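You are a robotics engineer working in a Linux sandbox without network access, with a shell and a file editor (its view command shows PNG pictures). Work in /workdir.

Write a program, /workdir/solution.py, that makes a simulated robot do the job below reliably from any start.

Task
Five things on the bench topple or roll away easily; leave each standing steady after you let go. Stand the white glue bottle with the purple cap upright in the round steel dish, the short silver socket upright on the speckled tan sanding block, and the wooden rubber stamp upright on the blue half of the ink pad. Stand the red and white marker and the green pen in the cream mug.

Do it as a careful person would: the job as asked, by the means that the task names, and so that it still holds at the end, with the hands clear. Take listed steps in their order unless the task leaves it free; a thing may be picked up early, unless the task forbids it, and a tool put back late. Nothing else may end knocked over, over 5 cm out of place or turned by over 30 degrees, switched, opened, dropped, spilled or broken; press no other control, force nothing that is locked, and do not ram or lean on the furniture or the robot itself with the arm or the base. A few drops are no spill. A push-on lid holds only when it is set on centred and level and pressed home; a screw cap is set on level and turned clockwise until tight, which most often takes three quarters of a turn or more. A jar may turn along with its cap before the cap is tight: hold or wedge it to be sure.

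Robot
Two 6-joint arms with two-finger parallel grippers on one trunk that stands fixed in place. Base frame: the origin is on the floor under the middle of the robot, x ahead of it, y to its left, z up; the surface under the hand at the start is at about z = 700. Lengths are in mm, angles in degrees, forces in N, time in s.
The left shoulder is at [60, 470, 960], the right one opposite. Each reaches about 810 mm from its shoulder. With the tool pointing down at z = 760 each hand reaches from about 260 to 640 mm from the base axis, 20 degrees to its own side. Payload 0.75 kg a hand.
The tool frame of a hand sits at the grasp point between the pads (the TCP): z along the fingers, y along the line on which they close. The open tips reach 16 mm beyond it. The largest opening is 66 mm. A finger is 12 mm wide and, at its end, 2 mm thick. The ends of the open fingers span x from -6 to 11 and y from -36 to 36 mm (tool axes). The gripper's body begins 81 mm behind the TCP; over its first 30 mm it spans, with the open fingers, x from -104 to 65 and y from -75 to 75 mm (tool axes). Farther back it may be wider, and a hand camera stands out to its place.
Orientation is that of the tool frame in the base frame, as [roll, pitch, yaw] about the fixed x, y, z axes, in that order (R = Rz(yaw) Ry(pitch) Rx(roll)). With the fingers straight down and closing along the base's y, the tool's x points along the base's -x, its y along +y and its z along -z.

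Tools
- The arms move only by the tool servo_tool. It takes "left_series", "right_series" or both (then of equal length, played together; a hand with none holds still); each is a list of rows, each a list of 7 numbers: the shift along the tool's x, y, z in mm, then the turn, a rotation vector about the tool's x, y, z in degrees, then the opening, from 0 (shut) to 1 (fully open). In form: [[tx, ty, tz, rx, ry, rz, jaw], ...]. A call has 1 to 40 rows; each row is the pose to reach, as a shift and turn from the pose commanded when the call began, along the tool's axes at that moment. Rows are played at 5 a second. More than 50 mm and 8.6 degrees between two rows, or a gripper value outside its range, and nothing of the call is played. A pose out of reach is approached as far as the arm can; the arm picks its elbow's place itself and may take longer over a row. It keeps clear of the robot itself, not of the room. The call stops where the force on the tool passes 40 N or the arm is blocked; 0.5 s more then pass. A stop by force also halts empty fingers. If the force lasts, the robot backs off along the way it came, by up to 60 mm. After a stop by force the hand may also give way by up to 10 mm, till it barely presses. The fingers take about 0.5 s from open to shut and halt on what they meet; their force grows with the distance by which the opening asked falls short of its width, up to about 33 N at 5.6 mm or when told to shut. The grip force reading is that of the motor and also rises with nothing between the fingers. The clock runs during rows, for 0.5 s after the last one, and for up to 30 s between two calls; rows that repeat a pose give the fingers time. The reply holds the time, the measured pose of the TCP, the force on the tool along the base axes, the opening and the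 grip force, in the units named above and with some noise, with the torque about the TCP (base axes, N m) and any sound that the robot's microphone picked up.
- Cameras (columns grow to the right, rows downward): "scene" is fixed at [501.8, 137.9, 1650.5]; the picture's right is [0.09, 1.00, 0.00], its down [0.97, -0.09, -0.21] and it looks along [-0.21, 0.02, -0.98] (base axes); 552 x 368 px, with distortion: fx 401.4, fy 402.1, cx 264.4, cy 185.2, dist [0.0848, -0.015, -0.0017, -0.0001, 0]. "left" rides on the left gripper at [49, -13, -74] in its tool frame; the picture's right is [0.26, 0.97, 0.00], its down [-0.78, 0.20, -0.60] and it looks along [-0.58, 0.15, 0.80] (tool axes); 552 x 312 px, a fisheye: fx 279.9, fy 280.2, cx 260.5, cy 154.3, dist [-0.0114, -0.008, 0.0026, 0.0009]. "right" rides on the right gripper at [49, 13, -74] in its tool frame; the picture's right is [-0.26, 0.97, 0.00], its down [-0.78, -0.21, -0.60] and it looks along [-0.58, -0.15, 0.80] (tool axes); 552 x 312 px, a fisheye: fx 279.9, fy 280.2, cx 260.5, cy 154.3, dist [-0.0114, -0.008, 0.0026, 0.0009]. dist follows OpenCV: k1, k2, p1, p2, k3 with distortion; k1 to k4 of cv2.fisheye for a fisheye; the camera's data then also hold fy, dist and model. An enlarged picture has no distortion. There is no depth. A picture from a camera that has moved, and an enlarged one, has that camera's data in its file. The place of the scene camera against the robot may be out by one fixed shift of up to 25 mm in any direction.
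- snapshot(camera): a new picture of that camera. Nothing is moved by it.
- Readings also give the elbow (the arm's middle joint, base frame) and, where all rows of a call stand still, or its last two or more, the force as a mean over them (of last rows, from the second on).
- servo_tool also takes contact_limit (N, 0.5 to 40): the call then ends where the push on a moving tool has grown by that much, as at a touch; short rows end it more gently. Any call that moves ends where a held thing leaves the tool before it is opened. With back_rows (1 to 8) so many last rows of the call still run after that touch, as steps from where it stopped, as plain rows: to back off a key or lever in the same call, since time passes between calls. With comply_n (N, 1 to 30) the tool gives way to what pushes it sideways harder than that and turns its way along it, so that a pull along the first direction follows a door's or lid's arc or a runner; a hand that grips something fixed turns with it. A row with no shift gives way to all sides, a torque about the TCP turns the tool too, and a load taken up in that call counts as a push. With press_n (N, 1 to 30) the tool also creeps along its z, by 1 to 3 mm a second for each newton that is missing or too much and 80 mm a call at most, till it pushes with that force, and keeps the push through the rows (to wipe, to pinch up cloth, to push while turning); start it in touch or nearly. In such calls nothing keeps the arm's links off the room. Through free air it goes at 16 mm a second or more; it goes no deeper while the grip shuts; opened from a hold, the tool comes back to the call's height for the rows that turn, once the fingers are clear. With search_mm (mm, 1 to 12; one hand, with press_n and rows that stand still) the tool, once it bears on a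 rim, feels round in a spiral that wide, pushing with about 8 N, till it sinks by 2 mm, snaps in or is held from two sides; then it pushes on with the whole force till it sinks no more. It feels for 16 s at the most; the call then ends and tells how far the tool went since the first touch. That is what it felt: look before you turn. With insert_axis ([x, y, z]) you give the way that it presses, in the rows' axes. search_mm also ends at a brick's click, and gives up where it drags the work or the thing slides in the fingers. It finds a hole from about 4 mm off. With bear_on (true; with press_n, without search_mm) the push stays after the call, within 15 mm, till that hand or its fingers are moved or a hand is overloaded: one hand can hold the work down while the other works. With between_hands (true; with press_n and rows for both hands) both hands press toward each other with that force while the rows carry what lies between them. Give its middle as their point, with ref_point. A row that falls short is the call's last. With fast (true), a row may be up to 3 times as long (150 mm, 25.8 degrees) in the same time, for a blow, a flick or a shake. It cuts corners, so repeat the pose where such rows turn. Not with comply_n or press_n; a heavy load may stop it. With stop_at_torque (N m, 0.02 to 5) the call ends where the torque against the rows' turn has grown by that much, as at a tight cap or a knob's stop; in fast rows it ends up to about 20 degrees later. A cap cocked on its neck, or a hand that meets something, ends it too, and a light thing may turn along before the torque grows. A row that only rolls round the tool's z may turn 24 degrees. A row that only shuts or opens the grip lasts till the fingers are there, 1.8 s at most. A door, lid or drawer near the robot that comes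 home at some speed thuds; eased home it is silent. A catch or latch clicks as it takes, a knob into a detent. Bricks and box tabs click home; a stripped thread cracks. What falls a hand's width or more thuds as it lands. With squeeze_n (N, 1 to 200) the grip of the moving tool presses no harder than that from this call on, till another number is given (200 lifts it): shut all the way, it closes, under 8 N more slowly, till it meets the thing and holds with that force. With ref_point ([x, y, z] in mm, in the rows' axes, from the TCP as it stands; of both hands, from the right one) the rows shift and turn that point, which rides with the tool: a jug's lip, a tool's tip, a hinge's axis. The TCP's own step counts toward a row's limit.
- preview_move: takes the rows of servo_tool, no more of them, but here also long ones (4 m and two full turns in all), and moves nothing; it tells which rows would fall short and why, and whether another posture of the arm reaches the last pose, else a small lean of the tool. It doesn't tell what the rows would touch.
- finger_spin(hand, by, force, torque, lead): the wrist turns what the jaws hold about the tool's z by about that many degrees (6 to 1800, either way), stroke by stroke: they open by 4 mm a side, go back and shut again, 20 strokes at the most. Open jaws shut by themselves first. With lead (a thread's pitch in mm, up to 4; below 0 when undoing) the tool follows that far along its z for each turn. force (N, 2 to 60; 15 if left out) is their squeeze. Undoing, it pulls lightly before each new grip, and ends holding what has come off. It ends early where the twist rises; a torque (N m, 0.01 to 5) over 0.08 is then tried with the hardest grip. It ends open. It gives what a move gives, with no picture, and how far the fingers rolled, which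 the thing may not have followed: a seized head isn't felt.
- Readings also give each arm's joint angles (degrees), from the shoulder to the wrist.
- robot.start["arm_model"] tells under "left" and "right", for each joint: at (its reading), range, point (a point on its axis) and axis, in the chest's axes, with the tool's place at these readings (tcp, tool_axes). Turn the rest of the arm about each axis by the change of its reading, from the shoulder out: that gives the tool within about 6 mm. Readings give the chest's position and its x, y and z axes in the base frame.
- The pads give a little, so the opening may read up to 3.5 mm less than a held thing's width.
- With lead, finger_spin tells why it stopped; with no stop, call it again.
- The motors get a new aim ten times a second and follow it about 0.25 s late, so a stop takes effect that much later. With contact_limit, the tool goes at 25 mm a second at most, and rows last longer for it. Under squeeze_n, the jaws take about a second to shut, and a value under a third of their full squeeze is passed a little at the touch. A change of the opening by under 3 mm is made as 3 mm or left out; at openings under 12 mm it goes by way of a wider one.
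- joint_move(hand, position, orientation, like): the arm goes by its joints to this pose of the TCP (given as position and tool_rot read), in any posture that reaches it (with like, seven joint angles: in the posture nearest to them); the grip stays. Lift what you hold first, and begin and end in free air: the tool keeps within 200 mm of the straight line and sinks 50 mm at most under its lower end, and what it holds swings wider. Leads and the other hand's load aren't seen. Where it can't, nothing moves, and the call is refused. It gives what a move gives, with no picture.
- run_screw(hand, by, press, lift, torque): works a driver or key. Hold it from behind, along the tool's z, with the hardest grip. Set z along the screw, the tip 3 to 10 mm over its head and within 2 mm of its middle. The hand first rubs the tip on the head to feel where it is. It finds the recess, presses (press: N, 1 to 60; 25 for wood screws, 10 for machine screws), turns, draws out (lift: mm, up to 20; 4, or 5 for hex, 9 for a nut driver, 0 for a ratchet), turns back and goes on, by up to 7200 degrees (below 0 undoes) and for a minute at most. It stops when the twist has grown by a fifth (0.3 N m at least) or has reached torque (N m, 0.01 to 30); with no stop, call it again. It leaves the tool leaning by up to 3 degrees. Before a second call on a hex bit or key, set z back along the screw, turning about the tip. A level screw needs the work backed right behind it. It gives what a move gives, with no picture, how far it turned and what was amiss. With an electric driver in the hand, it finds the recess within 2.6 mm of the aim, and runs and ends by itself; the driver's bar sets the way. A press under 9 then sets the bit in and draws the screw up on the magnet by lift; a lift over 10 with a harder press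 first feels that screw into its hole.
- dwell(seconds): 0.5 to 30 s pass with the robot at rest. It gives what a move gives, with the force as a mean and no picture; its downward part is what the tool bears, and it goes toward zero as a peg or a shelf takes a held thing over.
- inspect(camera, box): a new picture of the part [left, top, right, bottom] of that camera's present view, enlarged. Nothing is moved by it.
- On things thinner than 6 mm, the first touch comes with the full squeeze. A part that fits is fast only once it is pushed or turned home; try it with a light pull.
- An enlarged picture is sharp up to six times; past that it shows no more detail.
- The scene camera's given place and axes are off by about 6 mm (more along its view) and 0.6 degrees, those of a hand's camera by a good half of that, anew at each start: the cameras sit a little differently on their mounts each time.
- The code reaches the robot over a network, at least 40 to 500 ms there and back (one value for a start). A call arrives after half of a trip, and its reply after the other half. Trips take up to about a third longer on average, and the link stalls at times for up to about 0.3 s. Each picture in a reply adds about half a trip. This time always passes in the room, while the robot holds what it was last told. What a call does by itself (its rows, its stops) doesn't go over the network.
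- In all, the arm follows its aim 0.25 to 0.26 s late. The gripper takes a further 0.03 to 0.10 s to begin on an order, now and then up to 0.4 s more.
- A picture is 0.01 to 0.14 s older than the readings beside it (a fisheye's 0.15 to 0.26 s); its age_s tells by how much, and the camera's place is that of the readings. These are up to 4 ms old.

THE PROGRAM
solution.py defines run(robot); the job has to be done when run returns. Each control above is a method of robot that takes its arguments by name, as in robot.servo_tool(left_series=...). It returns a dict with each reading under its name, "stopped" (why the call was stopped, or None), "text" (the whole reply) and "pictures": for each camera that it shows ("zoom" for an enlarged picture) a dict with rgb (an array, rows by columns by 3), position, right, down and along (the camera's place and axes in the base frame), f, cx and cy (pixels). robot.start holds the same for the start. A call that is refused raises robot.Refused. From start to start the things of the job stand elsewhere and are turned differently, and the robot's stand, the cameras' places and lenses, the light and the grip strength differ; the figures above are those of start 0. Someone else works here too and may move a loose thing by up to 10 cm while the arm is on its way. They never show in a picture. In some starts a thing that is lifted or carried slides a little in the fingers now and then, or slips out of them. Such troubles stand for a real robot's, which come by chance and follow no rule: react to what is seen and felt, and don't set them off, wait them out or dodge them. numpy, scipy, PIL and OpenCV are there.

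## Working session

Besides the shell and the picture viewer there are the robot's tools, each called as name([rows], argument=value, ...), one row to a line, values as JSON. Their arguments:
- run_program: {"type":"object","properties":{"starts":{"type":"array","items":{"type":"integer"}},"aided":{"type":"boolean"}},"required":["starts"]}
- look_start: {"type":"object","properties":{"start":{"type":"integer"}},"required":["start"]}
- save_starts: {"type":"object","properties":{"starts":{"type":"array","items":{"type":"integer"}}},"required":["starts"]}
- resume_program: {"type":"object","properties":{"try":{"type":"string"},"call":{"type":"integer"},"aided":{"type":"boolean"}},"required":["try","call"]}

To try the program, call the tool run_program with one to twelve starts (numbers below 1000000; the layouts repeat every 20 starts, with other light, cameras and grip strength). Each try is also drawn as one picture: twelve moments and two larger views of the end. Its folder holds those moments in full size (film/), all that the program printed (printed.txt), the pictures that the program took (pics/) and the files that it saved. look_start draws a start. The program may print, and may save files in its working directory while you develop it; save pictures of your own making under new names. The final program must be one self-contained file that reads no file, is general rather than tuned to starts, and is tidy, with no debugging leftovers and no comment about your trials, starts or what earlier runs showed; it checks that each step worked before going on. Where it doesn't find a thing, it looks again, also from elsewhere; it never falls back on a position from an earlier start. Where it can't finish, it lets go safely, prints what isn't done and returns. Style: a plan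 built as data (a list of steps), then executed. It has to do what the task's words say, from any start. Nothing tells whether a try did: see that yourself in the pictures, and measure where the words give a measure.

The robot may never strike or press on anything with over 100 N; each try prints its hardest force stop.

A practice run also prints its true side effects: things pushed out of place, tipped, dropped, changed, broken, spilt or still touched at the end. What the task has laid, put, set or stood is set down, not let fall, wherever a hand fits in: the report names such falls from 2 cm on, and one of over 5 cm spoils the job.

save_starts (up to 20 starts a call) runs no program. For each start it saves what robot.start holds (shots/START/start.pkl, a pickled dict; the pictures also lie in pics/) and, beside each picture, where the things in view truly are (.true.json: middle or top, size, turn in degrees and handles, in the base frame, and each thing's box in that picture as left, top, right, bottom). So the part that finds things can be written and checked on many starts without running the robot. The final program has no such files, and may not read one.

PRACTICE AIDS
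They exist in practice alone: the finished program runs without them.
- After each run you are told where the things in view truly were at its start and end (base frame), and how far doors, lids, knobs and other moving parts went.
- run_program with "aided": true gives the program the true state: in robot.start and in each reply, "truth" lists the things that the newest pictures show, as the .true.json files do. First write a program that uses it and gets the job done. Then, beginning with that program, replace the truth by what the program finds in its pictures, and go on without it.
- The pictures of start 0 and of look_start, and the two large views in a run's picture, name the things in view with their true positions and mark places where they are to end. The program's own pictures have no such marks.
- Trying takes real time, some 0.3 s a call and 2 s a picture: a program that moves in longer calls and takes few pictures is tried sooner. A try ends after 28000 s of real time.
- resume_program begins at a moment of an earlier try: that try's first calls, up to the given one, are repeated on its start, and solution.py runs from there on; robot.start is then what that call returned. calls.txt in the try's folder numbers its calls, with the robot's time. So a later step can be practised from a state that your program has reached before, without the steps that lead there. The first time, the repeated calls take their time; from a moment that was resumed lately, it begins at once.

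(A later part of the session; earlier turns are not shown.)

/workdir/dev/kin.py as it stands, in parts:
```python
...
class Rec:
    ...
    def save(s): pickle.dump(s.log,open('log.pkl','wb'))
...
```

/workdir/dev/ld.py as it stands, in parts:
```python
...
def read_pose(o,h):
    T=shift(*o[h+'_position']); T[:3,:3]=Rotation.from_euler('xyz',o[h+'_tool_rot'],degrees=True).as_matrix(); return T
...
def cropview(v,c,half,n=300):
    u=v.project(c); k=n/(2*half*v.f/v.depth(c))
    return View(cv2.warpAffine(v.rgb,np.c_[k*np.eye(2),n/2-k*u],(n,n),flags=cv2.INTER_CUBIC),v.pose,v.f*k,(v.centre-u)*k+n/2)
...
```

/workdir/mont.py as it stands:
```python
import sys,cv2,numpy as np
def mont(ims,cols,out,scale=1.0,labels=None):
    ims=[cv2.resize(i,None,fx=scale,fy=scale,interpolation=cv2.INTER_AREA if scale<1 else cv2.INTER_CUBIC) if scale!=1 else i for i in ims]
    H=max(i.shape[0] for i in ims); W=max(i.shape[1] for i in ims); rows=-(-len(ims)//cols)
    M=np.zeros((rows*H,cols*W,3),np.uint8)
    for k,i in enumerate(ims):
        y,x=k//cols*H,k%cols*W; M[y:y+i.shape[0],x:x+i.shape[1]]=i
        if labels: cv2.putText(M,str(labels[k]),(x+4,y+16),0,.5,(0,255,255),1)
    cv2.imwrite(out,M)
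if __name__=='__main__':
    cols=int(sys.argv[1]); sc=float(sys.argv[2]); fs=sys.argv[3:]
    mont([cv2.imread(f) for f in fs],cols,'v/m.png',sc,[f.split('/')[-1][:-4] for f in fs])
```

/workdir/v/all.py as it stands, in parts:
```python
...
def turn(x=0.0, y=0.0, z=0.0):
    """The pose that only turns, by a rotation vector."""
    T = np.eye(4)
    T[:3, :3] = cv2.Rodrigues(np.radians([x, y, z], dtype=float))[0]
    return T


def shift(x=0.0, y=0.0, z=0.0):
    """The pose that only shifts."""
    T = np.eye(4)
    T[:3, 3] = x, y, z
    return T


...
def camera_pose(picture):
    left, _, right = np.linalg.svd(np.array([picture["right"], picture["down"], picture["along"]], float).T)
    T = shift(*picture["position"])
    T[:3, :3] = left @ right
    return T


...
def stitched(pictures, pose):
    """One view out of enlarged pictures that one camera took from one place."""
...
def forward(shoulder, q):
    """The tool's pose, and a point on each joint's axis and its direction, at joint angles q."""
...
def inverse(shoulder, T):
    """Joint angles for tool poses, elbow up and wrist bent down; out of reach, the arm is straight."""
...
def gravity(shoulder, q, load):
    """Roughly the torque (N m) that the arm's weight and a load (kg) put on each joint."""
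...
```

```bash
cd /workdir; cat > t20.py <<'EOF'
exec(open('dev/ld.py').read())
L=pickle.load(open('runs/006_start0/log.pkl','rb'))
cmd={}; rows=[]
for n,(c,k,o) in enumerate(L):
    if c=='start': 
        for h in('left','right'): cmd[h]=read_pose(o,h)
    if c=='joint_move':
        T=shift(*k['position']); T[:3,:3]=Rotation.from_euler('xyz',k['orientation'],degrees=True).as_matrix(); cmd[k['hand']]=T
    if c=='servo_tool':
        h='left' if 'left_series' in k else 'right'; r=k[h+'_series'][-1]
        cmd[h]=cmd[h]@shift(*r[:3])@turn(*r[3:6])
        if o['stopped']: cmd[h]=read_pose(o,h)
        sh=np.array([60,470 if h=='left' else -470,960.])
        q=inverse(sh,read_pose(o,h)); qc=inverse(sh,cmd[h]); T,P,A=forward(sh,q)
        F=np.array(o[h+'_ft_force']); M=np.array(o[h+'_ft_torque'])
        tau=(np.cross(A,(T[:3,3]-P)/1000)@F)+A@M
        rows.append(np.r_[n,h=='left',bool(o['stopped']),q,q-qc,tau,gravity(sh,q,0),F,o[h+'_finger_gap']])
R=np.array(rows); np.save('v/R.npy',R)
for r in R[:34]: print(int(r[0]),int(r[2]),'e',r[9:15],'tau',r[15:21],'g',r[22:24],'F',r[27:30])
ok=(R[:,2]==0)
for j in range(6):
    A=np.c_[np.ones(ok.sum()),R[ok,9+j],R[ok,21+j]]
    s=least_squares(lambda x:A@x-R[ok,15+j],np.zeros(3),loss='soft_l1',f_scale=.1); print(j,s.x,np.median(np.abs(s.fun)),np.percentile(np.abs(s.fun),90))
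for n in (446,474,626): print(n,L[n][1],L[n][2]['text'][:900])
EOF
python3 t20.py
```

```text
10 0 e [-0.22  0.17  0.96 -0.04 -0.27  0.11] tau [-0.54  0.93  4.9  -0.04  3.24  0.02] g [7.48 3.94] F [-12.3  11.9  -3.3]
11 0 e [-0.22  0.19  0.9  -0.04 -0.23  0.11] tau [-0.22  0.72  4.38  0.05  2.96  0.04] g [7.49 3.94] F [-10.7  11.3  -2.7]
13 0 e [-0.22  0.47  0.64 -0.04 -0.16 -0.19] tau [-0.35  0.42  3.39 -0.    2.2   0.06] g [7.52 3.94] F [-9.   9.  -2.3]
14 0 e [ 0.29  0.29 -0.2  -0.65  0.73  0.62] tau [-0.45 -2.9  -3.16  0.12 -0.93 -0.07] g [7.82 4.02] F [ 1.4 -4.7  5.8]
16 0 e [-0.29  0.24  0.99  0.44  0.36 -0.52] tau [ 0.56  0.11  4.45 -0.31  2.91 -0.04] g [8.35 3.94] F [-7.6 14.4  2.6]
18 0 e [-0.04  0.19  1.09 -0.18 -0.06  0.06] tau [ 0.23  0.94  5.59 -0.3   3.34  0.04] g [8.72 3.89] F [-9.7 16.6  2.1]
20 0 e [-0.07  0.24  0.79 -0.23 -0.11  0.15] tau [ 0.07  0.24  5.   -0.22  2.64  0.09] g [9.03 3.88] F [-10.1  17.7   2.7]
21 0 e [-0.04  0.42 -0.27 -0.44 -0.03  0.43] tau [-0.75 -3.91 -3.36  0.02 -1.36 -0.11] g [9.03 3.86] F [ 0.7 -3.7  5.6]
22 0 e [ 0.07  3.02 -0.27 -0.73  0.08  0.93] tau [-1.32  1.44 -4.27  0.21 -2.62  0.08] g [9.02 3.86] F [  9.  -19.7  -5.8]
23 0 e [ 0.16  2.9  -0.08  0.35  0.11 -0.23] tau [-0.37  1.31 -4.71  0.22 -2.95 -0.07] g [9.01 3.86] F [ 10.9 -19.8  -6.2]
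25 0 e [ 0.19  2.7   0.15 -0.29 -0.01  0.34] tau [-0.55 -1.76 -4.81  0.37 -2.43  0.08] g [8.99 3.86] F [  7.  -13.5   0.3]
26 0 e [ 0.14  2.69  0.16 -0.16  0.04  0.11] tau [-0.45 -0.02 -2.23  0.19 -1.43  0.09] g [8.99 3.86] F [ 4.  -7.8 -1.8]
27 0 e [ 0.04  3.38  1.23  0.36 -0.25 -0.65] tau [ 0.35  7.33  4.56 -0.32  0.92  0.03] g [8.95 3.92] F [  0.5   0.8 -12.9]
28 0 e [ 0.13  3.39  1.18  0.1  -0.13 -0.12] tau [ 0.76  6.79  4.49 -0.32  0.98 -0.03] g [8.87 4.05] F [  0.7   1.7 -12. ]
29 0 e [-0.16  0.87  0.93  0.42  0.01 -0.37] tau [-0.31  5.27  8.96 -0.13  6.06 -0.02] g [10.08  4.42] F [-23.2  23.6  -8.3]
30 0 e [-0.22  0.93  0.67  0.52  0.32 -0.37] tau [-0.91  5.94  9.33 -0.06  6.93 -0.  ] g [10.27  4.42] F [-28.   24.6 -10.2]
31 1 e [0. 0. 0. 0. 0. 0.] tau [0.26 6.41 9.14 0.17 6.25 0.02] g [10.23  4.42] F [-23.7  23.  -10.5]
32 1 e [0. 0. 0. 0. 0. 0.] tau [-0.5   5.92  9.43 -0.    6.71  0.01] g [10.17  4.42] F [-26.4  24.2 -10. ]
33 0 e [ 0.32  2.34 -0.34 -0.08 -0.3   0.18] tau [ 1.4   1.45 -5.19 -0.15 -3.73  0.07] g [8.64 4.02] F [ 18.5 -16.8  -4.7]
34 0 e [ 0.28  2.21 -0.33 -0.31 -0.35  0.21] tau [ 1.36  2.13 -4.33 -0.11 -3.06  0.1 ] g [8.05 3.83] F [ 16.2 -14.6  -6.3]
35 0 e [ 0.2  -0.21 -0.66  0.06 -0.33  0.03] tau [ 0.52 -2.6  -2.64 -0.21 -0.61  0.07] g [8.12 3.67] F [ 3.7 -2.2  4.8]
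37 0 e [ 0.04  1.63 -0.36 -0.47 -0.27  0.42] tau [ 0.81  0.88 -4.01 -0.3  -2.28  0.08] g [8.08 3.64] F [ 12.5 -11.8  -4.4]
38 0 e [ 0.34  1.72  0.32 -0.72 -0.26  0.86] tau [-0.06  4.38  3.7   0.66  0.76  0.06] g [8.1  3.66] F [-2.6  2.7 -7.9]
39 0 e [ 0.37  1.67 -0.49 -0.76 -0.13  0.92] tau [ 0.5   2.53 -1.85 -0.17 -1.96 -0.03] g [8.1  3.66] F [ 8.3 -9.  -7.7]
40 0 e [ 0.22  1.63 -0.42 -0.17 -0.03  0.28] tau [ 0.48  3.29 -0.68  0.   -1.43 -0.03] g [8.09 3.65] F [ 6.8 -7.1 -8.5]
42 0 e [-0.06  0.93 -0.57  0.09  0.27 -0.16] tau [-0.57  1.53  0.35 -0.05  0.06 -0.02] g [8.09 3.66] F [ 1.  -2.6 -3. ]
44 0 e [ 0.05 -1.67 -1.37 -0.97  0.69 -0.5 ] tau [-0.8  -7.91 -4.1  -0.96  0.49 -0.14] g [8.18 3.59] F [-1.9  0.8 16.6]
45 0 e [-0.04 -0.46  0.03 -0.65 -0.14  0.46] tau [-1.25 -0.41  2.83  0.3   2.13  0.08] g [8.18 3.59] F [-8.2  7.1  3.8]
46 0 e [-0.01 -0.44  0.02 -1.14 -0.07  0.98] tau [-0.09 -0.96 -1.54 -0.17 -0.6   0.05] g [8.18 3.59] F [ 2.1 -2.8  1. ]
47 0 e [ 0.05  1.66 -0.17 -1.07 -0.95  1.16] tau [ 1.21  1.46 -3.35 -0.3  -2.76 -0.03] g [7.18 3.78] F [11.6 -9.6 -5.3]
48 0 e [ 0.07  1.65 -0.14 -1.27 -0.95  1.43] tau [ 0.07 -0.27 -0.77 -0.02 -0.4   0.05] g [7.18 3.78] F [ 1.5 -1.4  0.3]
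49 0 e [ 0.16  0.49  0.38  0.65 -1.44  0.45] tau [ 1.06 -0.46 -5.02 -0.15 -3.42  0.03] g [3.87 4.15] F [  5.1 -13.9   3.7]
50 0 e [-0.8  -0.22  1.09  1.12 -1.82 -1.02] tau [ 0.32 -0.21 -4.12  0.11 -2.78  0.04] g [1.72 4.1 ] F [  1.1 -11.6   5.5]
59 0 e [ 0.13  0.41  0.55 -0.09  0.04  0.02] tau [ 0.08  0.71  1.76  0.09  0.08 -0.01] g [1.71 4.09] F [ 0.5  1.5 -5.8]
0 [-0.05 -0.    0.  ] 0.48997069595744625 1.4418774057203683
1 [-0.1   1.23 -0.1 ] 1.125584823685092 3.672385100220953
2 [-1.05  4.79  0.23] 1.6445907939353201 5.102181061494193
3 [0.01 0.16 0.21] 0.26127571856277143 0.6992806173635703
4 [-0.05  2.4  -1.31] 1.6788125546876393 3.723388139699028
5 [0.   0.02 0.  ] 0.03416091328637814 0.08088994902532519
446 {'left_series': [[2.842170943040401e-14, 0.0, 0.0, -8.567507598151975e-16, 1.7022804177717958e-15, -3.2685646083433443e-15, 0.5139393939393939], [2.842170943040401e-14, 0.0, 0.0, -8.567507598151975e-16, 1.7022804177717958e-15, -3.2685646083433443e-15, 0.44606060606060605], [2.842170943040401e-14, 0.0, 0.0, -8.567507598151975e-16, 1.7022804177717958e-15, -3.2685646083433443e-15, 0.3781818181818182], [2.842170943040401e-14, 0.0, 0.0, -8.567507598151975e-16, 1.7022804177717958e-15, -3.2685646083433443e-15, 0.3103030303030303], [2.842170943040401e-14, 0.0, 0.0, -8.567507598151975e-16, 1.7022804177717958e-15, -3.2685646083433443e-15, 0.24242424242424243], [2.842170943040401e-14, 0.0, 0.0, -8.567507598151975e-16, 1.7022804177717958e-15, -3.2685646083433443e-15, 0.24242424242424243], [2.842170943040401e-14, 0.0, 0.0, -8.567507598151975e-16, 1.7022804177717958e-15, -3.2685646083433443e-15, 0.24242424242424243], [2.842170943040401e-14, 0.0, 0.0, -8.567507598151975e-16, 1.7022804177717958e-15, -3.2685646083433443e-15, 0.24242424242424243]]} time: 741.5
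left_position: [315.7, 128.9, 716.7]
left_tool_rot: [179.8, 21.1, 70.4]
left_ft_force: [5.1, -3.0, -1.0]
left_mean force: [6.65, -6.15, -4.98]
left_ft_torque: [0.07, 0.37, -0.2]
left_finger_gap: 15.6
left_grip_force: 29.8
left_joint angles: [44.4, 38.3, 0.0, 110.0, 42.1, 28.9, -102.0]
left_elbow: [225.8, 306.9, 1157.9]
right_position: [45.1, -280.7, 1077.8]
right_tool_rot: [-179.9, -0.6, -84.9]
right_ft_force: [0.1, 0.2, -0.1]
right_mean force: [0.07, -0.06, -0.03]
right_ft_torque: [-0.03, -0.02, 0.02]
right_finger_gap: 65.7
right_grip_force: 0.1
right_joint angles: [94.6, -31.6, 0.0, 115.7, -0.1, 96.6, -0.6]
right_elbow: [67.9, -576.0, 1247.0]
left joints allow a turn about the tool's z of: [70.0, -270.0]
chest position: [0.1, -0.0, 959.9]
chest axes: [[1.0, 0.0, 0.0], [0.0, 1.0, 0.0], [0.0, 0.0, 1.0]]
stops so far: 12, the hardest at 58 N
stopped in row 7 (left hand): the h
474 {'left_series': [[2.842170943040401e-14, 0.0, 0.0, -1.1628747683088747e-15, -1.7288989061648602e-15, -2.0450011521225514e-15, 0.5139393939393939], [2.842170943040401e-14, 0.0, 0.0, -1.1628747683088747e-15, -1.7288989061648602e-15, -2.0450011521225514e-15, 0.44606060606060605], [2.842170943040401e-14, 0.0, 0.0, -1.1628747683088747e-15, -1.7288989061648602e-15, -2.0450011521225514e-15, 0.3781818181818182], [2.842170943040401e-14, 0.0, 0.0, -1.1628747683088747e-15, -1.7288989061648602e-15, -2.0450011521225514e-15, 0.3103030303030303], [2.842170943040401e-14, 0.0, 0.0, -1.1628747683088747e-15, -1.7288989061648602e-15, -2.0450011521225514e-15, 0.24242424242424243], [2.842170943040401e-14, 0.0, 0.0, -1.1628747683088747e-15, -1.7288989061648602e-15, -2.0450011521225514e-15, 0.24242424242424243], [2.842170943040401e-14, 0.0, 0.0, -1.1628747683088747e-15, -1.7288989061648602e-15, -2.0450011521225514e-15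, 0.24242424242424243], [2.842170943040401e-14, 0.0, 0.0, -1.1628747683088747e-15, -1.7288989061648602e-15, -2.0450011521225514e-15, 0.24242424242424243]]} time: 794.9
left_position: [313.8, 130.9, 716.8]
left_tool_rot: [179.5, 29.1, 69.3]
left_ft_force: [4.4, -5.8, -1.2]
left_mean force: [6.09, -5.34, -5.34]
left_ft_torque: [0.01, 0.18, -0.13]
left_finger_gap: 15.6
left_grip_force: 29.8
left_joint angles: [40.8, 39.2, 0.0, 112.4, 59.9, 31.6, -122.9]
left_elbow: [238.1, 315.9, 1154.9]
right_position: [45.0, -280.7, 1077.8]
right_tool_rot: [-179.9, -0.6, -84.9]
right_ft_force: [-0.2, -0.2, -0.3]
right_mean force: [0.14, 0.14, 0.11]
right_ft_torque: [0.0, 0.0, 0.02]
right_finger_gap: 65.7
right_grip_force: 0.0
right_joint angles: [94.6, -31.6, 0.0, 115.7, -0.1, 96.6, -0.6]
right_elbow: [67.9, -576.0, 1247.0]
left joints allow a turn about the tool's z of: [50.0, -290.0]
chest position: [0.1, -0.0, 959.9]
chest axes: [[1.0, 0.0, 0.0], [0.0, 1.0, 0.0], [0.0, 0.0, 1.0]]
stops so far: 12, the hardest at 58 N
stopped in row 8 (left hand): the held
626 {'left_series': [[1.1368683772161603e-13, -2.842170943040401e-14, 0.0, -1.9694478883086677e-15, -1.0982629065515863e-15, -2.3785539053576802e-15, 0.5090909090909091], [1.1368683772161603e-13, -2.842170943040401e-14, 0.0, -1.9694478883086677e-15, -1.0982629065515863e-15, -2.3785539053576802e-15, 0.4424242424242424], [1.1368683772161603e-13, -2.842170943040401e-14, 0.0, -1.9694478883086677e-15, -1.0982629065515863e-15, -2.3785539053576802e-15, 0.37575757575757573], [1.1368683772161603e-13, -2.842170943040401e-14, 0.0, -1.9694478883086677e-15, -1.0982629065515863e-15, -2.3785539053576802e-15, 0.3090909090909091], [1.1368683772161603e-13, -2.842170943040401e-14, 0.0, -1.9694478883086677e-15, -1.0982629065515863e-15, -2.3785539053576802e-15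, 0.24242424242424243], [1.1368683772161603e-13, -2.842170943040401e-14, 0.0, -1.9694478883086677e-15, -1.0982629065515863e-15, -2.3785539053576802e-15, 0.24242424242424243], [1.1368683772161603e-13, -2.842170943040401e-14, 0.0, -1.9694478883086677e-15, -1.0982629065515863e-15, -2.3785539053576802e-15, 0.24242424242424243], [1.1368683772161603e-13, -2.842170943040401e-14, 0.0, -1.9694478883086677e-15, -1.0982629065515863e-15, -2.3785539053576802e-15, 0.24242424242424243]]} time: 1082.7
left_position: [298.8, 135.8, 715.9]
left_tool_rot: [-179.3, 35.7, 70.0]
left_ft_force: [3.4, -1.5, -0.8]
left_mean force: [4.37, -2.28, -1.27]
left_ft_torque: [-0.08, 0.05, 0.05]
left_finger_gap: 16.3
left_grip_force: 3.2
left_joint angles: [38.7, 39.9, 0.0, 116.1, 72.9, 35.6, -137.2]
left_elbow: [246.0, 320.9, 1152.0]
right_position: [45.0, -280.7, 1077.8]
right_tool_rot: [-179.9, -0.6, -84.9]
right_ft_force: [0.6, 0.0, 0.1]
right_mean force: [-0.11, -0.08, 0.06]
right_ft_torque: [-0.01, 0.02, -0.02]
right_finger_gap: 65.7
right_grip_force: 0.0
right_joint angles: [94.6, -31.6, 0.0, 115.7, -0.1, 96.6, -0.6]
right_elbow: [67.9, -576.0, 1247.0]
left joints allow a turn about the tool's z of: [30.0, -310.0]
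chest position: [0.1, -0.0, 959.9]
chest axes: [[1.0, 0.0, 0.0], [0.0, 1.0, 0.0], [0.0, 0.0, 1.0]]
stops so far: 12, the hardest at 58 N
```

```bash
cd /workdir; sed -n '212,217p;250,266p;333,338p;364,374p;510,522p;540,542p;555,584p' runs/006_start0/trace.txt | cut -c1-190
```

```text
[209] follow l p5 touch at [563 14 864] miss [2.3 -1.6 3.9] dq [0.03 -0.27 0.22 0.20 -1.12 0.13] h [1 1 1 1 -1 -1] gap 28.9 F [18 -18 8]
[210] touch_down 1.4 after [2.2 -2.9 1.2]
[211] set_fingers 51 -> 50.9
[212] follow l p12 touch at [519 42 931] miss [0.4 0.2 -4.3] dq [0.12 0.26 0.37 -0.30 -0.65 0.27] h [-1 -1 1 1 1 -1] gap 50.9 F [16 -15 -4]
[213] set_fingers 66.0 -> 66.1
[215] follow l p40 at [53 287 1076] miss [0.2 0.7 -2.5] dq [0.25 -0.12 0.56 -0.20 -0.33 0.33] h [-1 -1 1 -1 1 1] gap 66.1 F [-3 -9 5]
[249] follow l p5 touch at [618 182 757] miss [1.2 -1.1 4.5] dq [0.01 0.03 -0.99 -0.21 1.05 0.17] h [1 1 -1 -1 -1 1] gap 22.0 F [-21 12 8]
[250] touch_down 2.0 after [1.2 -3.0 2.1]
[251] set_fingers 46 -> 46.0
[252] follow l p12 touch at [597 186 841] miss [2.7 0.1 -1.7] dq [0.04 0.54 -0.65 0.34 -0.05 -0.15] h [-1 -1 1 0 1 0] gap 46.0 F [14 -7 -7]
[253] set_fingers 66.0 -> 66.1
[255] follow l p40 at [53 284 1083] miss [0.1 -2.5 2.6] dq [0.30 0.07 -0.54 -0.21 -0.23 -0.12] h [-1 -1 1 -1 1 1] gap 66.1 F [1 -11 7]
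[263] spot socket 0.64 1.00 [556 -343 714] z1.00
[263] survey pad[405 386 707] block[613 154 715] mug[482 174 748] dish[563 14 721] stamp[617 283 738] marker[323 93 709] pen[300 254 705] bottle[564 18 803] socket[556 -343 714]
[263] plan_move socket->None right cost 0.1 tilt 14>14 q [14 45 90 0 31 -1] [54 50 78 -3 38 11]
[265] follow r p40 at [330 -171 989] miss [-0.3 -0.8 -1.1] dq [0.10 0.21 -0.03 -0.31 0.30 0.34] h [-1 1 -1 1 1 1] gap 66.1 F [-11 -11 -2]
[266] believe True [11.8 4.9 -2.5 1.1 -0.1 -0.8] sd [0.9 1.2 0.8] lens [-4.1 2.2 -1.6]
[267] set_fingers 48 -> 47.9
[268] follow r p40 at [516 -311 922] miss [-21.2 36.7 9.5] dq [4.43 -1.62 0.35 1.47 2.67 2.56] h [-1 -1 1 -1 -1 -1] gap 44.8 F [-21 21 11]
[269] STOPPED stopped in row 4 (right hand): the force on the tool passed its limit at 58 N (the readings are from after the stop); the commanded pose is now the measured one
[269] follow EXC Setback('stopped in row 4 (right hand): the force on the tool passed its limit at 58 N (the readings are from after the stop); the commanded pose is n
[270] set_fingers 66.0 -> 65.4
[272] follow r p40 at [52 -261 1089] miss [-0.8 13.0 9.5] dq [0.33 2.36 -3.38 -0.40 0.52 -0.02] h [1 -1 1 -1 1 -1] gap 65.7 F [-1 11 5]
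[375] follow l p5 touch at [408 384 775] miss [2.6 0.3 3.9] dq [0.20 -0.67 0.09 -0.57 -0.19 0.19] h [-1 1 1 -1 -1 1] gap 27.4 F [-10 3 18]
[376] touch_down -1.1 after [2.7 0.0 -0.9]
[377] set_fingers 53 -> 52.4
[379] follow l p12 touch at [398 402 862] miss [1.0 -1.5 -0.0] dq [0.04 0.37 -0.43 -0.58 0.44 0.42] h [1 -1 -1 1 1 -1] gap 52.4 F [-2 -1 -10]
[380] set_fingers 66.0 -> 65.4
[382] follow l p40 at [57 286 1083] miss [3.5 0.8 2.8] dq [1.36 -0.49 -0.23 -0.31 0.22 0.83] h [-1 -1 -1 1 1 -1] gap 65.4 F [1 -3 -9]
[441] follow l p12 at [337 132 723] miss [1.6 -0.1 -0.4] dq [0.10 0.17 -0.34 0.42 0.11 -0.19] h [-1 1 -1 -1 -1 1] gap 38.4 F [-10 10 6]
[442] follow l p12 at [335 131 723] miss [-0.6 -0.9 -0.6] dq [-0.08 0.12 -0.00 -0.50 -0.08 0.35] h [-1 -1 1 -1 -1 1] gap 38.4 F [11 -10 -11]
[443] believe True [-0.4 0.0 0.1 -0.0 -0.0 0.2] sd [0.8 0.3 0.3] lens [-0.0 3.2 -3.0]
[443] verdict marker hand True score 0.83 shown 1.00 d [0.7 -0.0 0.0]
[444] follow l p5 touch at [334 133 718] miss [-1.4 0.4 2.2] dq [-0.02 -0.41 0.25 0.16 0.35 0.49] h [-1 1 -1 -1 -1 1] gap 39.1 F [-10 10 11]
[445] touch_down -0.3 after [-2.2 0.2 -0.0]
[446] STOPPED stopped in row 7 (left hand): the held thing left the tool; the commanded pose is now the measured one
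[446] set_fingers EXC Setback('stopped in row 7 (left hand): the held thing left the tool; the commanded pose is now the measured one')
[447] set_fingers 35.6 -> 35.7
[448] follow l p12 touch at [342 157 768] miss [2.7 3.1 -5.6] dq [0.56 0.93 -0.28 -0.08 -0.12 -0.18] h [1 -1 1 1 1 -1] gap 35.7 F [8 -9 -10]
[450] follow l p40 at [56 282 1078] miss [4.1 -2.7 -3.1] dq [1.57 0.84 0.06 -0.29 -0.19 0.44] h [-1 -1 1 1 1 -1] gap 35.7 F [2 -8 0]
[621] follow l p12 at [320 136 723] miss [-0.2 -1.3 -0.5] dq [-0.15 0.16 -0.21 -0.05 0.03 -0.21] h [-1 1 -1 -1 -1 1] gap 38.4 F [-7 8 9]
[622] look FAILED
[623] verdict marker scene True score 0.65 shown 0.81 d [0.9 1.2 0.0]
[624] follow l p5 touch at [322 138 718] miss [1.6 0.2 2.5] dq [0.06 -0.49 0.20 -0.06 -0.26 -0.01] h [1 1 -1 -1 -1 1] gap 39.1 F [-6 6 13]
[625] touch_down -0.0 after [1.0 0.4 -0.1]
[626] set_fingers 16 -> 16.3
[627] set_fingers 0.0 -> 15.6
[628] follow l p12 touch at [313 139 728] miss [-5.2 0.2 -3.7] dq [-0.43 0.42 0.34 -0.40 -0.08 0.08] h [0 -1 1 1 1 -1] gap 15.6 F [9 -9 -14]
[629] follow l p28 at [308 140 754] miss [-5.4 1.4 -4.6] dq [-0.33 0.44 0.60 -0.68 -0.23 0.38] h [0 -1 1 1 1 -1] gap 15.6 F [7 -6 -12]
[633] follow l p28 at [475 167 995] miss [2.4 1.9 3.2] dq [0.12 -0.29 -0.40 0.59 -0.06 -0.82] h [1 1 -1 1 1 -1] gap 15.6 F [-23 10 -6]
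[634] follow l p28 at [475 164 934] miss [2.0 -1.2 2.2] dq [-0.03 -0.03 -0.46 0.01 -0.18 0.14] h [-1 1 1 1 -1 1] gap 15.6 F [5 -2 5]
[635] believe True [-0.9 1.2 -0.3 0.0 -0.2 0.1] sd [0.6 0.5 0.2] lens [-0.0 3.2 -3.0]
[635] verdict mug hand None score 0.29 shown 0.15 d [0.0 -0.6 0.0]
[645] follow l p12 touch at [510 200 900] miss [0.1 -1.5 1.2] dq [-0.16 0.20 -0.61 0.01 0.37 -0.70] h [1 1 -1 1 1 -1] gap 31.2 F [-28 10 -1]
[646] set_fingers 51.2 -> 51.3
[648] follow l p40 at [52 286 1080] miss [0.9 0.3 0.3] dq [0.57 0.05 -0.09 -0.30 0.24 0.64] h [-1 -1 1 1 1 1] gap 51.3 F [1 -10 6]
[664] verdict pen hand True score 0.75 shown 1.00 d [0.0 0.0 0.0]
[665] follow l p12 at [310 208 726] miss [0.1 0.8 0.4] dq [0.06 -0.11 0.14 0.06 -0.01 0.18] h [1 1 1 1 -1 -1] gap 23.2 F [2 -6 4]
[666] look FAILED
[667] verdict pen scene None score 0.00 shown 0.00 d [0.0 0.0 0.0]
[667] spot pen 0.18 0.00 [472 197 771] z0.83
[668] follow l p5 touch at [309 209 720] miss [-0.4 2.2 2.4] dq [-0.03 -0.40 0.35 0.40 0.36 -0.05] h [-1 1 -1 1 -1 -1] gap 22.8 F [-7 13 14]
[669] touch_down -0.1 after [-1.6 2.4 -0.1]
[670] set_fingers 8 -> 10.6
[671] set_fingers 0.0 -> 10.3
[672] follow l p12 touch at [308 210 734] miss [0.3 -0.5 -0.3] dq [-0.28 0.08 -0.07 0.54 -0.04 -0.75] h [0 -1 1 0 1 0] gap 10.3 F [8 -10 -11]
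[673] follow l p28 at [306 207 794] miss [-1.7 -2.7 0.4] dq [-0.50 0.14 -0.34 0.01 0.31 -0.57] h [0 -1 -1 -1 1 1] gap 10.3 F [1 2 -8]
[675] follow l p28 at [502 192 994] miss [0.2 1.0 -1.7] dq [0.01 0.07 -0.09 0.55 -0.05 0.14] h [1 -1 -1 -1 1 1] gap 9.9 F [-0 -1 -8]
[676] follow l p28 at [503 193 935] miss [0.9 1.8 -0.5] dq [0.25 0.00 0.15 -0.13 -0.06 0.16] h [1 1 1 -1 -1 1] gap 9.9 F [3 -1 5]
[677] believe True [0.2 -0.8 0.1 -0.0 -0.0 0.1] sd [1.2 0.7 0.8] lens [-0.0 3.2 -3.0]
[677] verdict mug hand None score 0.22 shown 0.13 d [1.5 -1.9 0.0]
[678] verdict mug scene True score 0.77 shown 0.68 d [0.0 0.3 0.0]
[679] follow l p12 at [501 190 923] miss [-1.2 -1.0 0.0] dq [-0.15 -0.09 0.16 -0.03 -0.06 -0.16] h [-1 1 1 -1 -1 1] gap 9.9 F [5 0 5]
[680] believe True [0.0 0.4 -0.4 -0.1 0.0 0.0] sd [0.8 0.5 0.6] lens [-0.0 3.2 -3.0]
[680] verdict mug hand None score 0.21 shown 0.13 d [0.9 -1.6 0.0]
[681] verdict mug scene True score 0.76 shown 0.67 d [0.0 0.3 0.0]
[682] follow l p12 at [500 189 839] miss [-2.1 -1.9 -2.2] dq [-0.25 0.34 -0.11 0.06 0.21 -0.47] h [-1 1 -1 -1 -1 1] gap 9.9 F [-14 4 7]
[683] follow l p12 at [503 191 842] miss [0.3 -0.8 0.4] dq [-0.09 0.04 -0.19 0.03 0.02 0.08] h [1 -1 1 -1 -1 1] gap 9.9 F [12 -4 -10]
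[684] believe True [-0.1 -0.3 -0.1 -0.0 0.0 0.0] sd [0.7 0.4 0.5] lens [-0.0 3.2 -3.0]
[684] verdict mug hand None score 0.10 shown 0.08 d [2.2 -2.4 0.0]
[685] verdict mug scene True score 0.76 shown 0.67 d [0.0 0.3 0.0]
[686] follow l p6 touch at [502 193 827] miss [0.2 1.7 -0.9] dq [0.22 0.09 0.11 -0.08 0.09 -0.04] h [1 1 -1 -1 -1 1] gap 9.9 F [-15 4 6]
[687] set_fingers 23 -> 22.8
[688] follow l p12 touch at [515 271 869] miss [-0.6 0.8 -1.7] dq [0.04 0.02 0.17 0.22 -0.18 0.65] h [1 -1 -1 1 1 -1] gap 22.8 F [-3 -1 -9]
[689] set_fingers 42.8 -> 42.9
[692] follow l p40 at [53 285 1080] miss [0.5 -0.6 0.3] dq [-0.04 -0.16 0.04 0.20 -0.29 0.18] h [-1 -1 1 1 1 1] gap 42.9 F [-0 -11 7]
```

```bash
cd /workdir; cat >> dev/ld.py <<'EOF'
def load(run):
    L=pickle.load(open(f'/workdir/runs/{run}/log.pkl','rb'))
    return L
def pic(L,n,cam='zoom'):
    p=dict(L[n][2]['pictures'][cam])
    if p['rgb'].ndim<3: p['rgb']=cv2.imdecode(p['rgb'],1)
    return p
def scene_at(L,n,eye=None):
    """stitched view of the run of scene inspects that ends at or before call n"""
    while not (L[n][0]=='inspect' and L[n][1]['camera']=='scene'): n-=1
    ns=[]
    while L[n][0]=='inspect' and L[n][1]['camera']=='scene' and len(ns)<7: ns.append(n); n-=1
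    return stitched([pic(L,k) for k in ns],camera_pose(L[0][2]['pictures']['scene']) if eye is None else eye)
EOF
cat > t21.py <<'EOF'
exec(open('dev/ld.py').read())
L=load('006_start0')
v=scene_at(L,700); print(v.rgb.shape)
cv2.imwrite('v/a.png',v.rgb[:,:,::-1])
ims=[cropview(v,np.array(c,float),h,400).rgb[:,:,::-1] for c,h in (((613,160,730),70),((405,386,730),70),((482,174,790),70),((556,-343,714),70),((689,112,738),70),((563,14,780),100))]
cv2.imwrite('v/m.png',np.vstack([np.hstack(ims[:3]),np.hstack(ims[3:])]))
EOF
python3 t21.py
cat > t22.py <<'EOF'
exec(open('dev/ld.py').read())
for run in sorted(os.listdir('runs')):
  if not os.path.exists(f'runs/{run}/log.pkl'): continue
  L=load(run); rows={'left':[],'right':[]}
  for n,(c,k,o) in enumerate(L):
    if c in('servo_tool','joint_move') and 'left_position' in o:
        h=k.get('hand') or ('left' if 'left_series' in k else 'right')
        sh=np.array([60,470 if h=='left' else -470,960.])
        q=inverse(sh,read_pose(o,h)); T,P,A=forward(sh,q)
        F=np.array(o[h+'_ft_force']); tau=np.cross(A[:3],(P[3]-P[:3])/1000)@F
        rows[h].append(np.r_[tau,gravity(sh,q,0)[1:3],np.linalg.norm(F),q[2]])
  for h,r in rows.items():
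    if len(r)>8:
        r=np.array(r); print(run,h,len(r),'t1',np.percentile(r[:,0],[8,92]),'t2/g',np.percentile(r[:,1]/(1.2+.22*r[:,3]),[8,92]),'t3',np.percentile(r[:,2],[8,92]),'Fmax',r[:,5].max().round(),r[r[:,5].argmax(),6].round())
EOF
python3 t22.py
```

```text
(1030, 1528, 3)
002_start0 left 15 t1 [-0.62  0.39] t2/g [-0.87  1.35] t3 [-2.31  2.59] Fmax 25.0 66.0
003_start0 left 40 t1 [-0.43  0.49] t2/g [-0.91  1.39] t3 [-2.36  3.04] Fmax 21.0 81.0
003_start0 right 39 t1 [-0.63  0.63] t2/g [-0.67  1.24] t3 [-1.85  2.31] Fmax 31.0 43.0
003_start5 left 40 t1 [-0.49  0.41] t2/g [-0.83  1.39] t3 [-2.31  2.57] Fmax 20.0 80.0
003_start5 right 39 t1 [-0.42  0.45] t2/g [-0.72  1.15] t3 [-1.99  2.48] Fmax 32.0 41.0
004_start0 left 31 t1 [-0.46  0.6 ] t2/g [-1.11  1.54] t3 [-1.64  2.18] Fmax 26.0 67.0
005_start1 left 22 t1 [-0.34  0.32] t2/g [-0.74  1.15] t3 [-1.8  2.1] Fmax 19.0 67.0
005_start10 right 22 t1 [-0.39  0.5 ] t2/g [-0.85  1.44] t3 [-1.75  2.32] Fmax 19.0 69.0
005_start13 left 22 t1 [-0.38  0.28] t2/g [-0.83  1.3 ] t3 [-2.31  2.73] Fmax 23.0 70.0
005_start17 right 25 t1 [-0.28  0.3 ] t2/g [-0.78  1.27] t3 [-1.96  2.35] Fmax 21.0 64.0
005_start4 left 19 t1 [-0.24  0.53] t2/g [-0.91  1.48] t3 [-1.86  2.1 ] Fmax 20.0 66.0
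005_start4 right 10 t1 [-0.49  0.08] t2/g [-0.8   1.45] t3 [-2.11  2.56] Fmax 20.0 82.0
005_start7 right 22 t1 [-0.4   0.33] t2/g [-0.85  1.4 ] t3 [-1.92  2.41] Fmax 20.0 66.0
006_start0 left 368 t1 [-0.6   0.57] t2/g [-0.95  1.59] t3 [-2.35  2.77] Fmax 39.0 40.0
006_start0 right 45 t1 [-0.34  1.59] t2/g [-0.95  1.73] t3 [-1.93  1.44] Fmax 31.0 93.0
```

View /workdir/v/m.png

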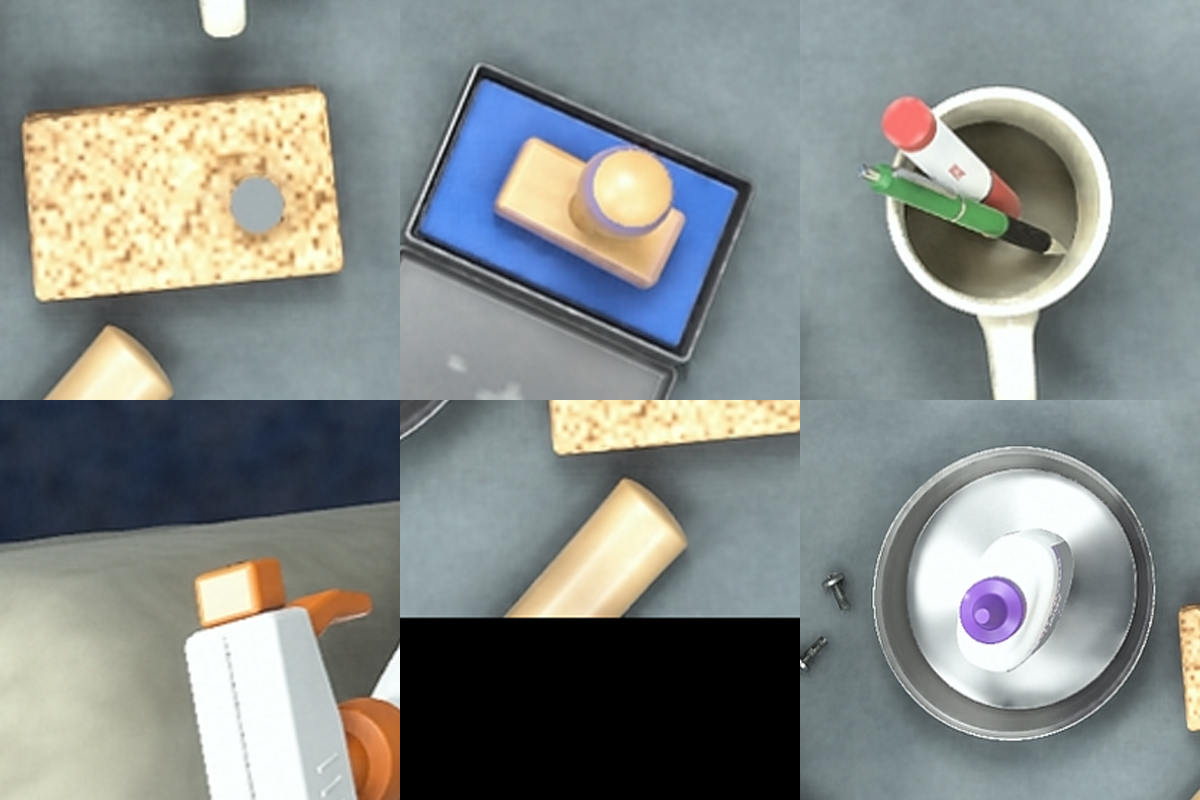

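View /workdir/v/a.png

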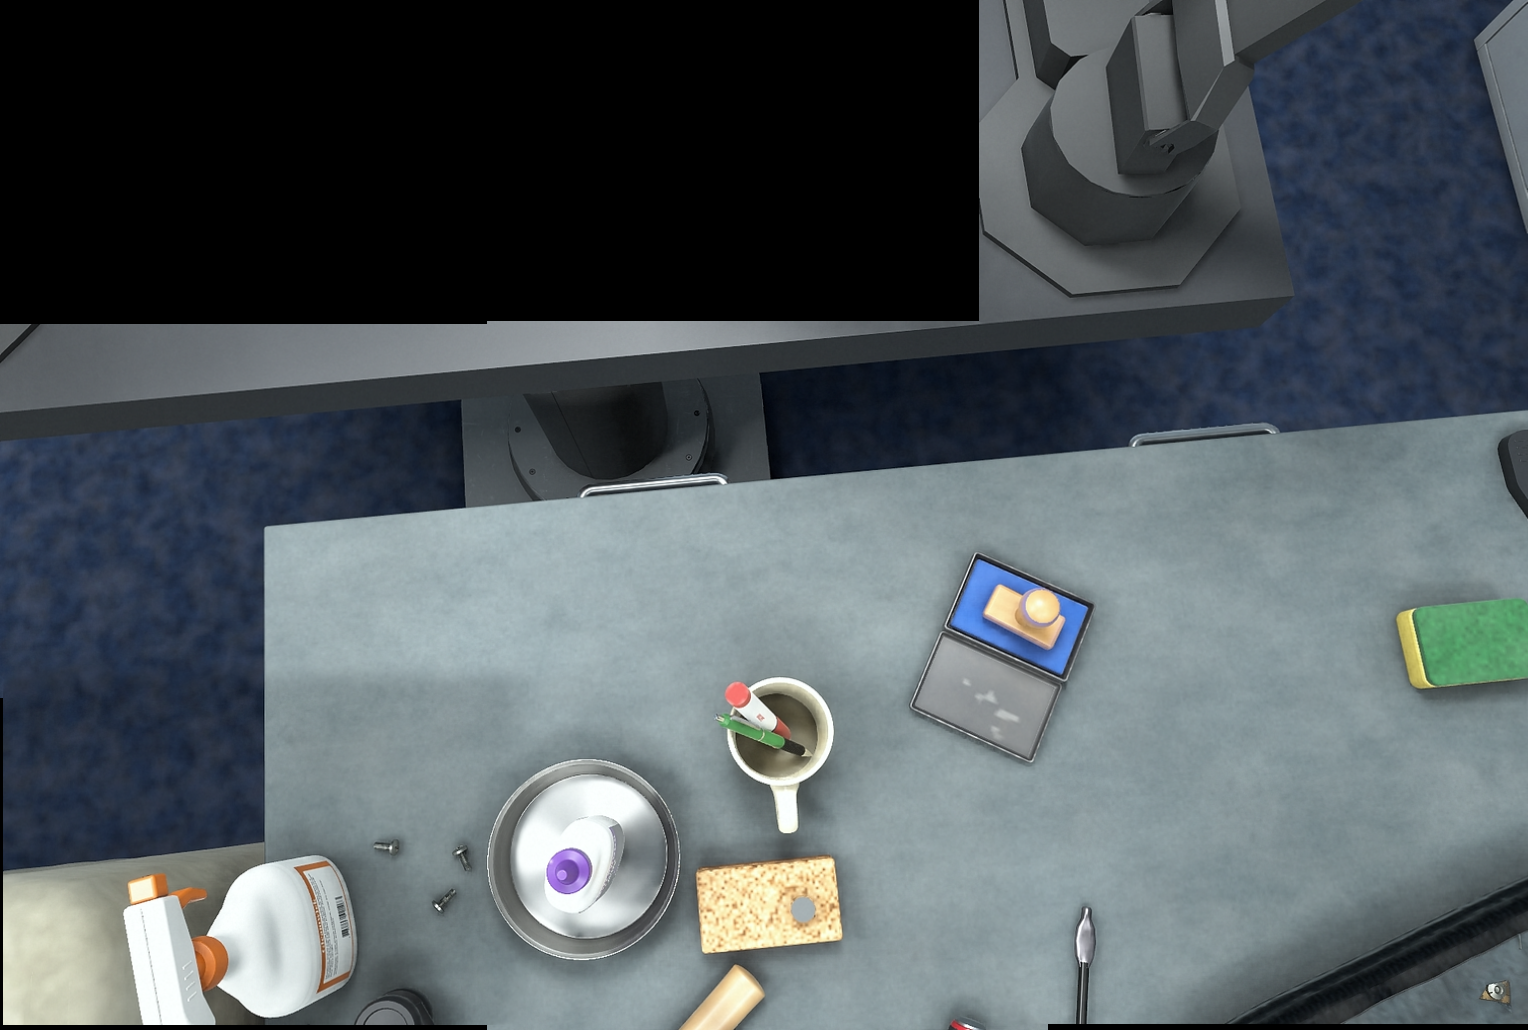

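```bash
cd /workdir; cat > t23.py <<'EOF'
exec(open('dev/ld.py').read())
L=load(sys.argv[1]); ims=[]
for n in map(int,sys.argv[3:]):
    p=pic(L,n); im=cv2.resize(p['rgb'][:,:,::-1],(420,280),interpolation=cv2.INTER_AREA); cv2.putText(im,str(n),(3,14),0,.5,(0,255,255),1); ims.append(im)
c=int(sys.argv[2])
while len(ims)%c: ims.append(ims[0]*0)
cv2.imwrite('v/m.png',np.vstack([np.hstack(ims[i:i+c]) for i in range(0,len(ims),c)]))
EOF
grep -n "verdict \(dish\|block\|pad\|mug\)" runs/006_start0/trace.txt | cut -c1-110; python3 t23.py 006_start0 4 198 199 207 208 241 242 247 248 367 368 373 374 635 636 684 685
```

```text
69:[76] verdict dish hand None score 0.25 shown 0.16 d [-0.1 0.2 0.0]
70:[77] verdict dish scene None score 0.09 shown 0.04 d [11.1 -1.1 0.0]
193:[198] verdict dish hand None score 0.33 shown 0.23 d [0.1 0.3 0.0]
194:[199] verdict dish scene None score 0.22 shown 0.13 d [0.0 0.5 0.0]
202:[204] verdict dish hand None score 0.37 shown 0.26 d [0.3 0.4 0.0]
203:[205] verdict dish scene None score 0.22 shown 0.13 d [0.1 0.4 0.0]
208:[207] verdict dish hand None score 0.43 shown 0.29 d [0.3 0.2 0.0]
209:[208] verdict dish scene None score 0.22 shown 0.13 d [0.2 0.4 0.0]
240:[241] verdict block hand True score 0.91 shown 0.73 d [0.9 0.0 0.0]
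245:[245] verdict block hand True score 0.85 shown 0.75 d [0.9 -0.6 0.0]
249:[248] verdict block hand True score 0.89 shown 0.72 d [0.9 0.3 0.0]
325:[369] verdict pad hand True score 0.92 shown 0.66 d [0.0 0.6 0.0]
328:[371] verdict pad hand True score 0.91 shown 0.65 d [-0.3 0.3 0.0]
331:[373] verdict pad hand True score 0.88 shown 0.64 d [0.0 0.3 0.0]
522:[635] verdict mug hand None score 0.29 shown 0.15 d [0.0 -0.6 0.0]
523:[636] verdict mug scene None score 0.17 shown 0.10 d [-0.6 0.0 0.0]
528:[638] verdict mug hand None score 0.30 shown 0.16 d [0.3 -0.6 0.0]
529:[639] verdict mug scene None score 0.19 shown 0.11 d [-0.9 0.0 0.0]
534:[641] verdict mug hand None score 0.22 shown 0.12 d [2.7 -1.5 0.0]
535:[642] verdict mug scene None score 0.15 shown 0.15 d [-2.7 -1.3 0.0]
569:[677] verdict mug hand None score 0.22 shown 0.13 d [1.5 -1.9 0.0]
570:[678] verdict mug scene True score 0.77 shown 0.68 d [0.0 0.3 0.0]
573:[680] verdict mug hand None score 0.21 shown 0.13 d [0.9 -1.6 0.0]
574:[681] verdict mug scene True score 0.76 shown 0.67 d [0.0 0.3 0.0]
578:[684] verdict mug hand None score 0.10 shown 0.08 d [2.2 -2.4 0.0]
579:[685] verdict mug scene True score 0.76 shown 0.67 d [0.0 0.3 0.0]Traceback (most recent call last):
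  File "/workdir/t23.py", line 4, in <module>
    p=pic(L,n); im=cv2.resize(p['rgb'][:,:,::-1],(420,280),interpolation=cv2.INTER_AREA); cv2.putText(im,str(n),(3,14),0,.5,(0,255,255),1); ims.append(im)
  File "<string>", line 37, in pic
KeyError: 'zoom'
```

```bash
cd /workdir; python3 t23.py 006_start0 4 198 199 207 208 241 248 369 373 635 636 641 642 677 678 684 685
```

```text
(no output)
```

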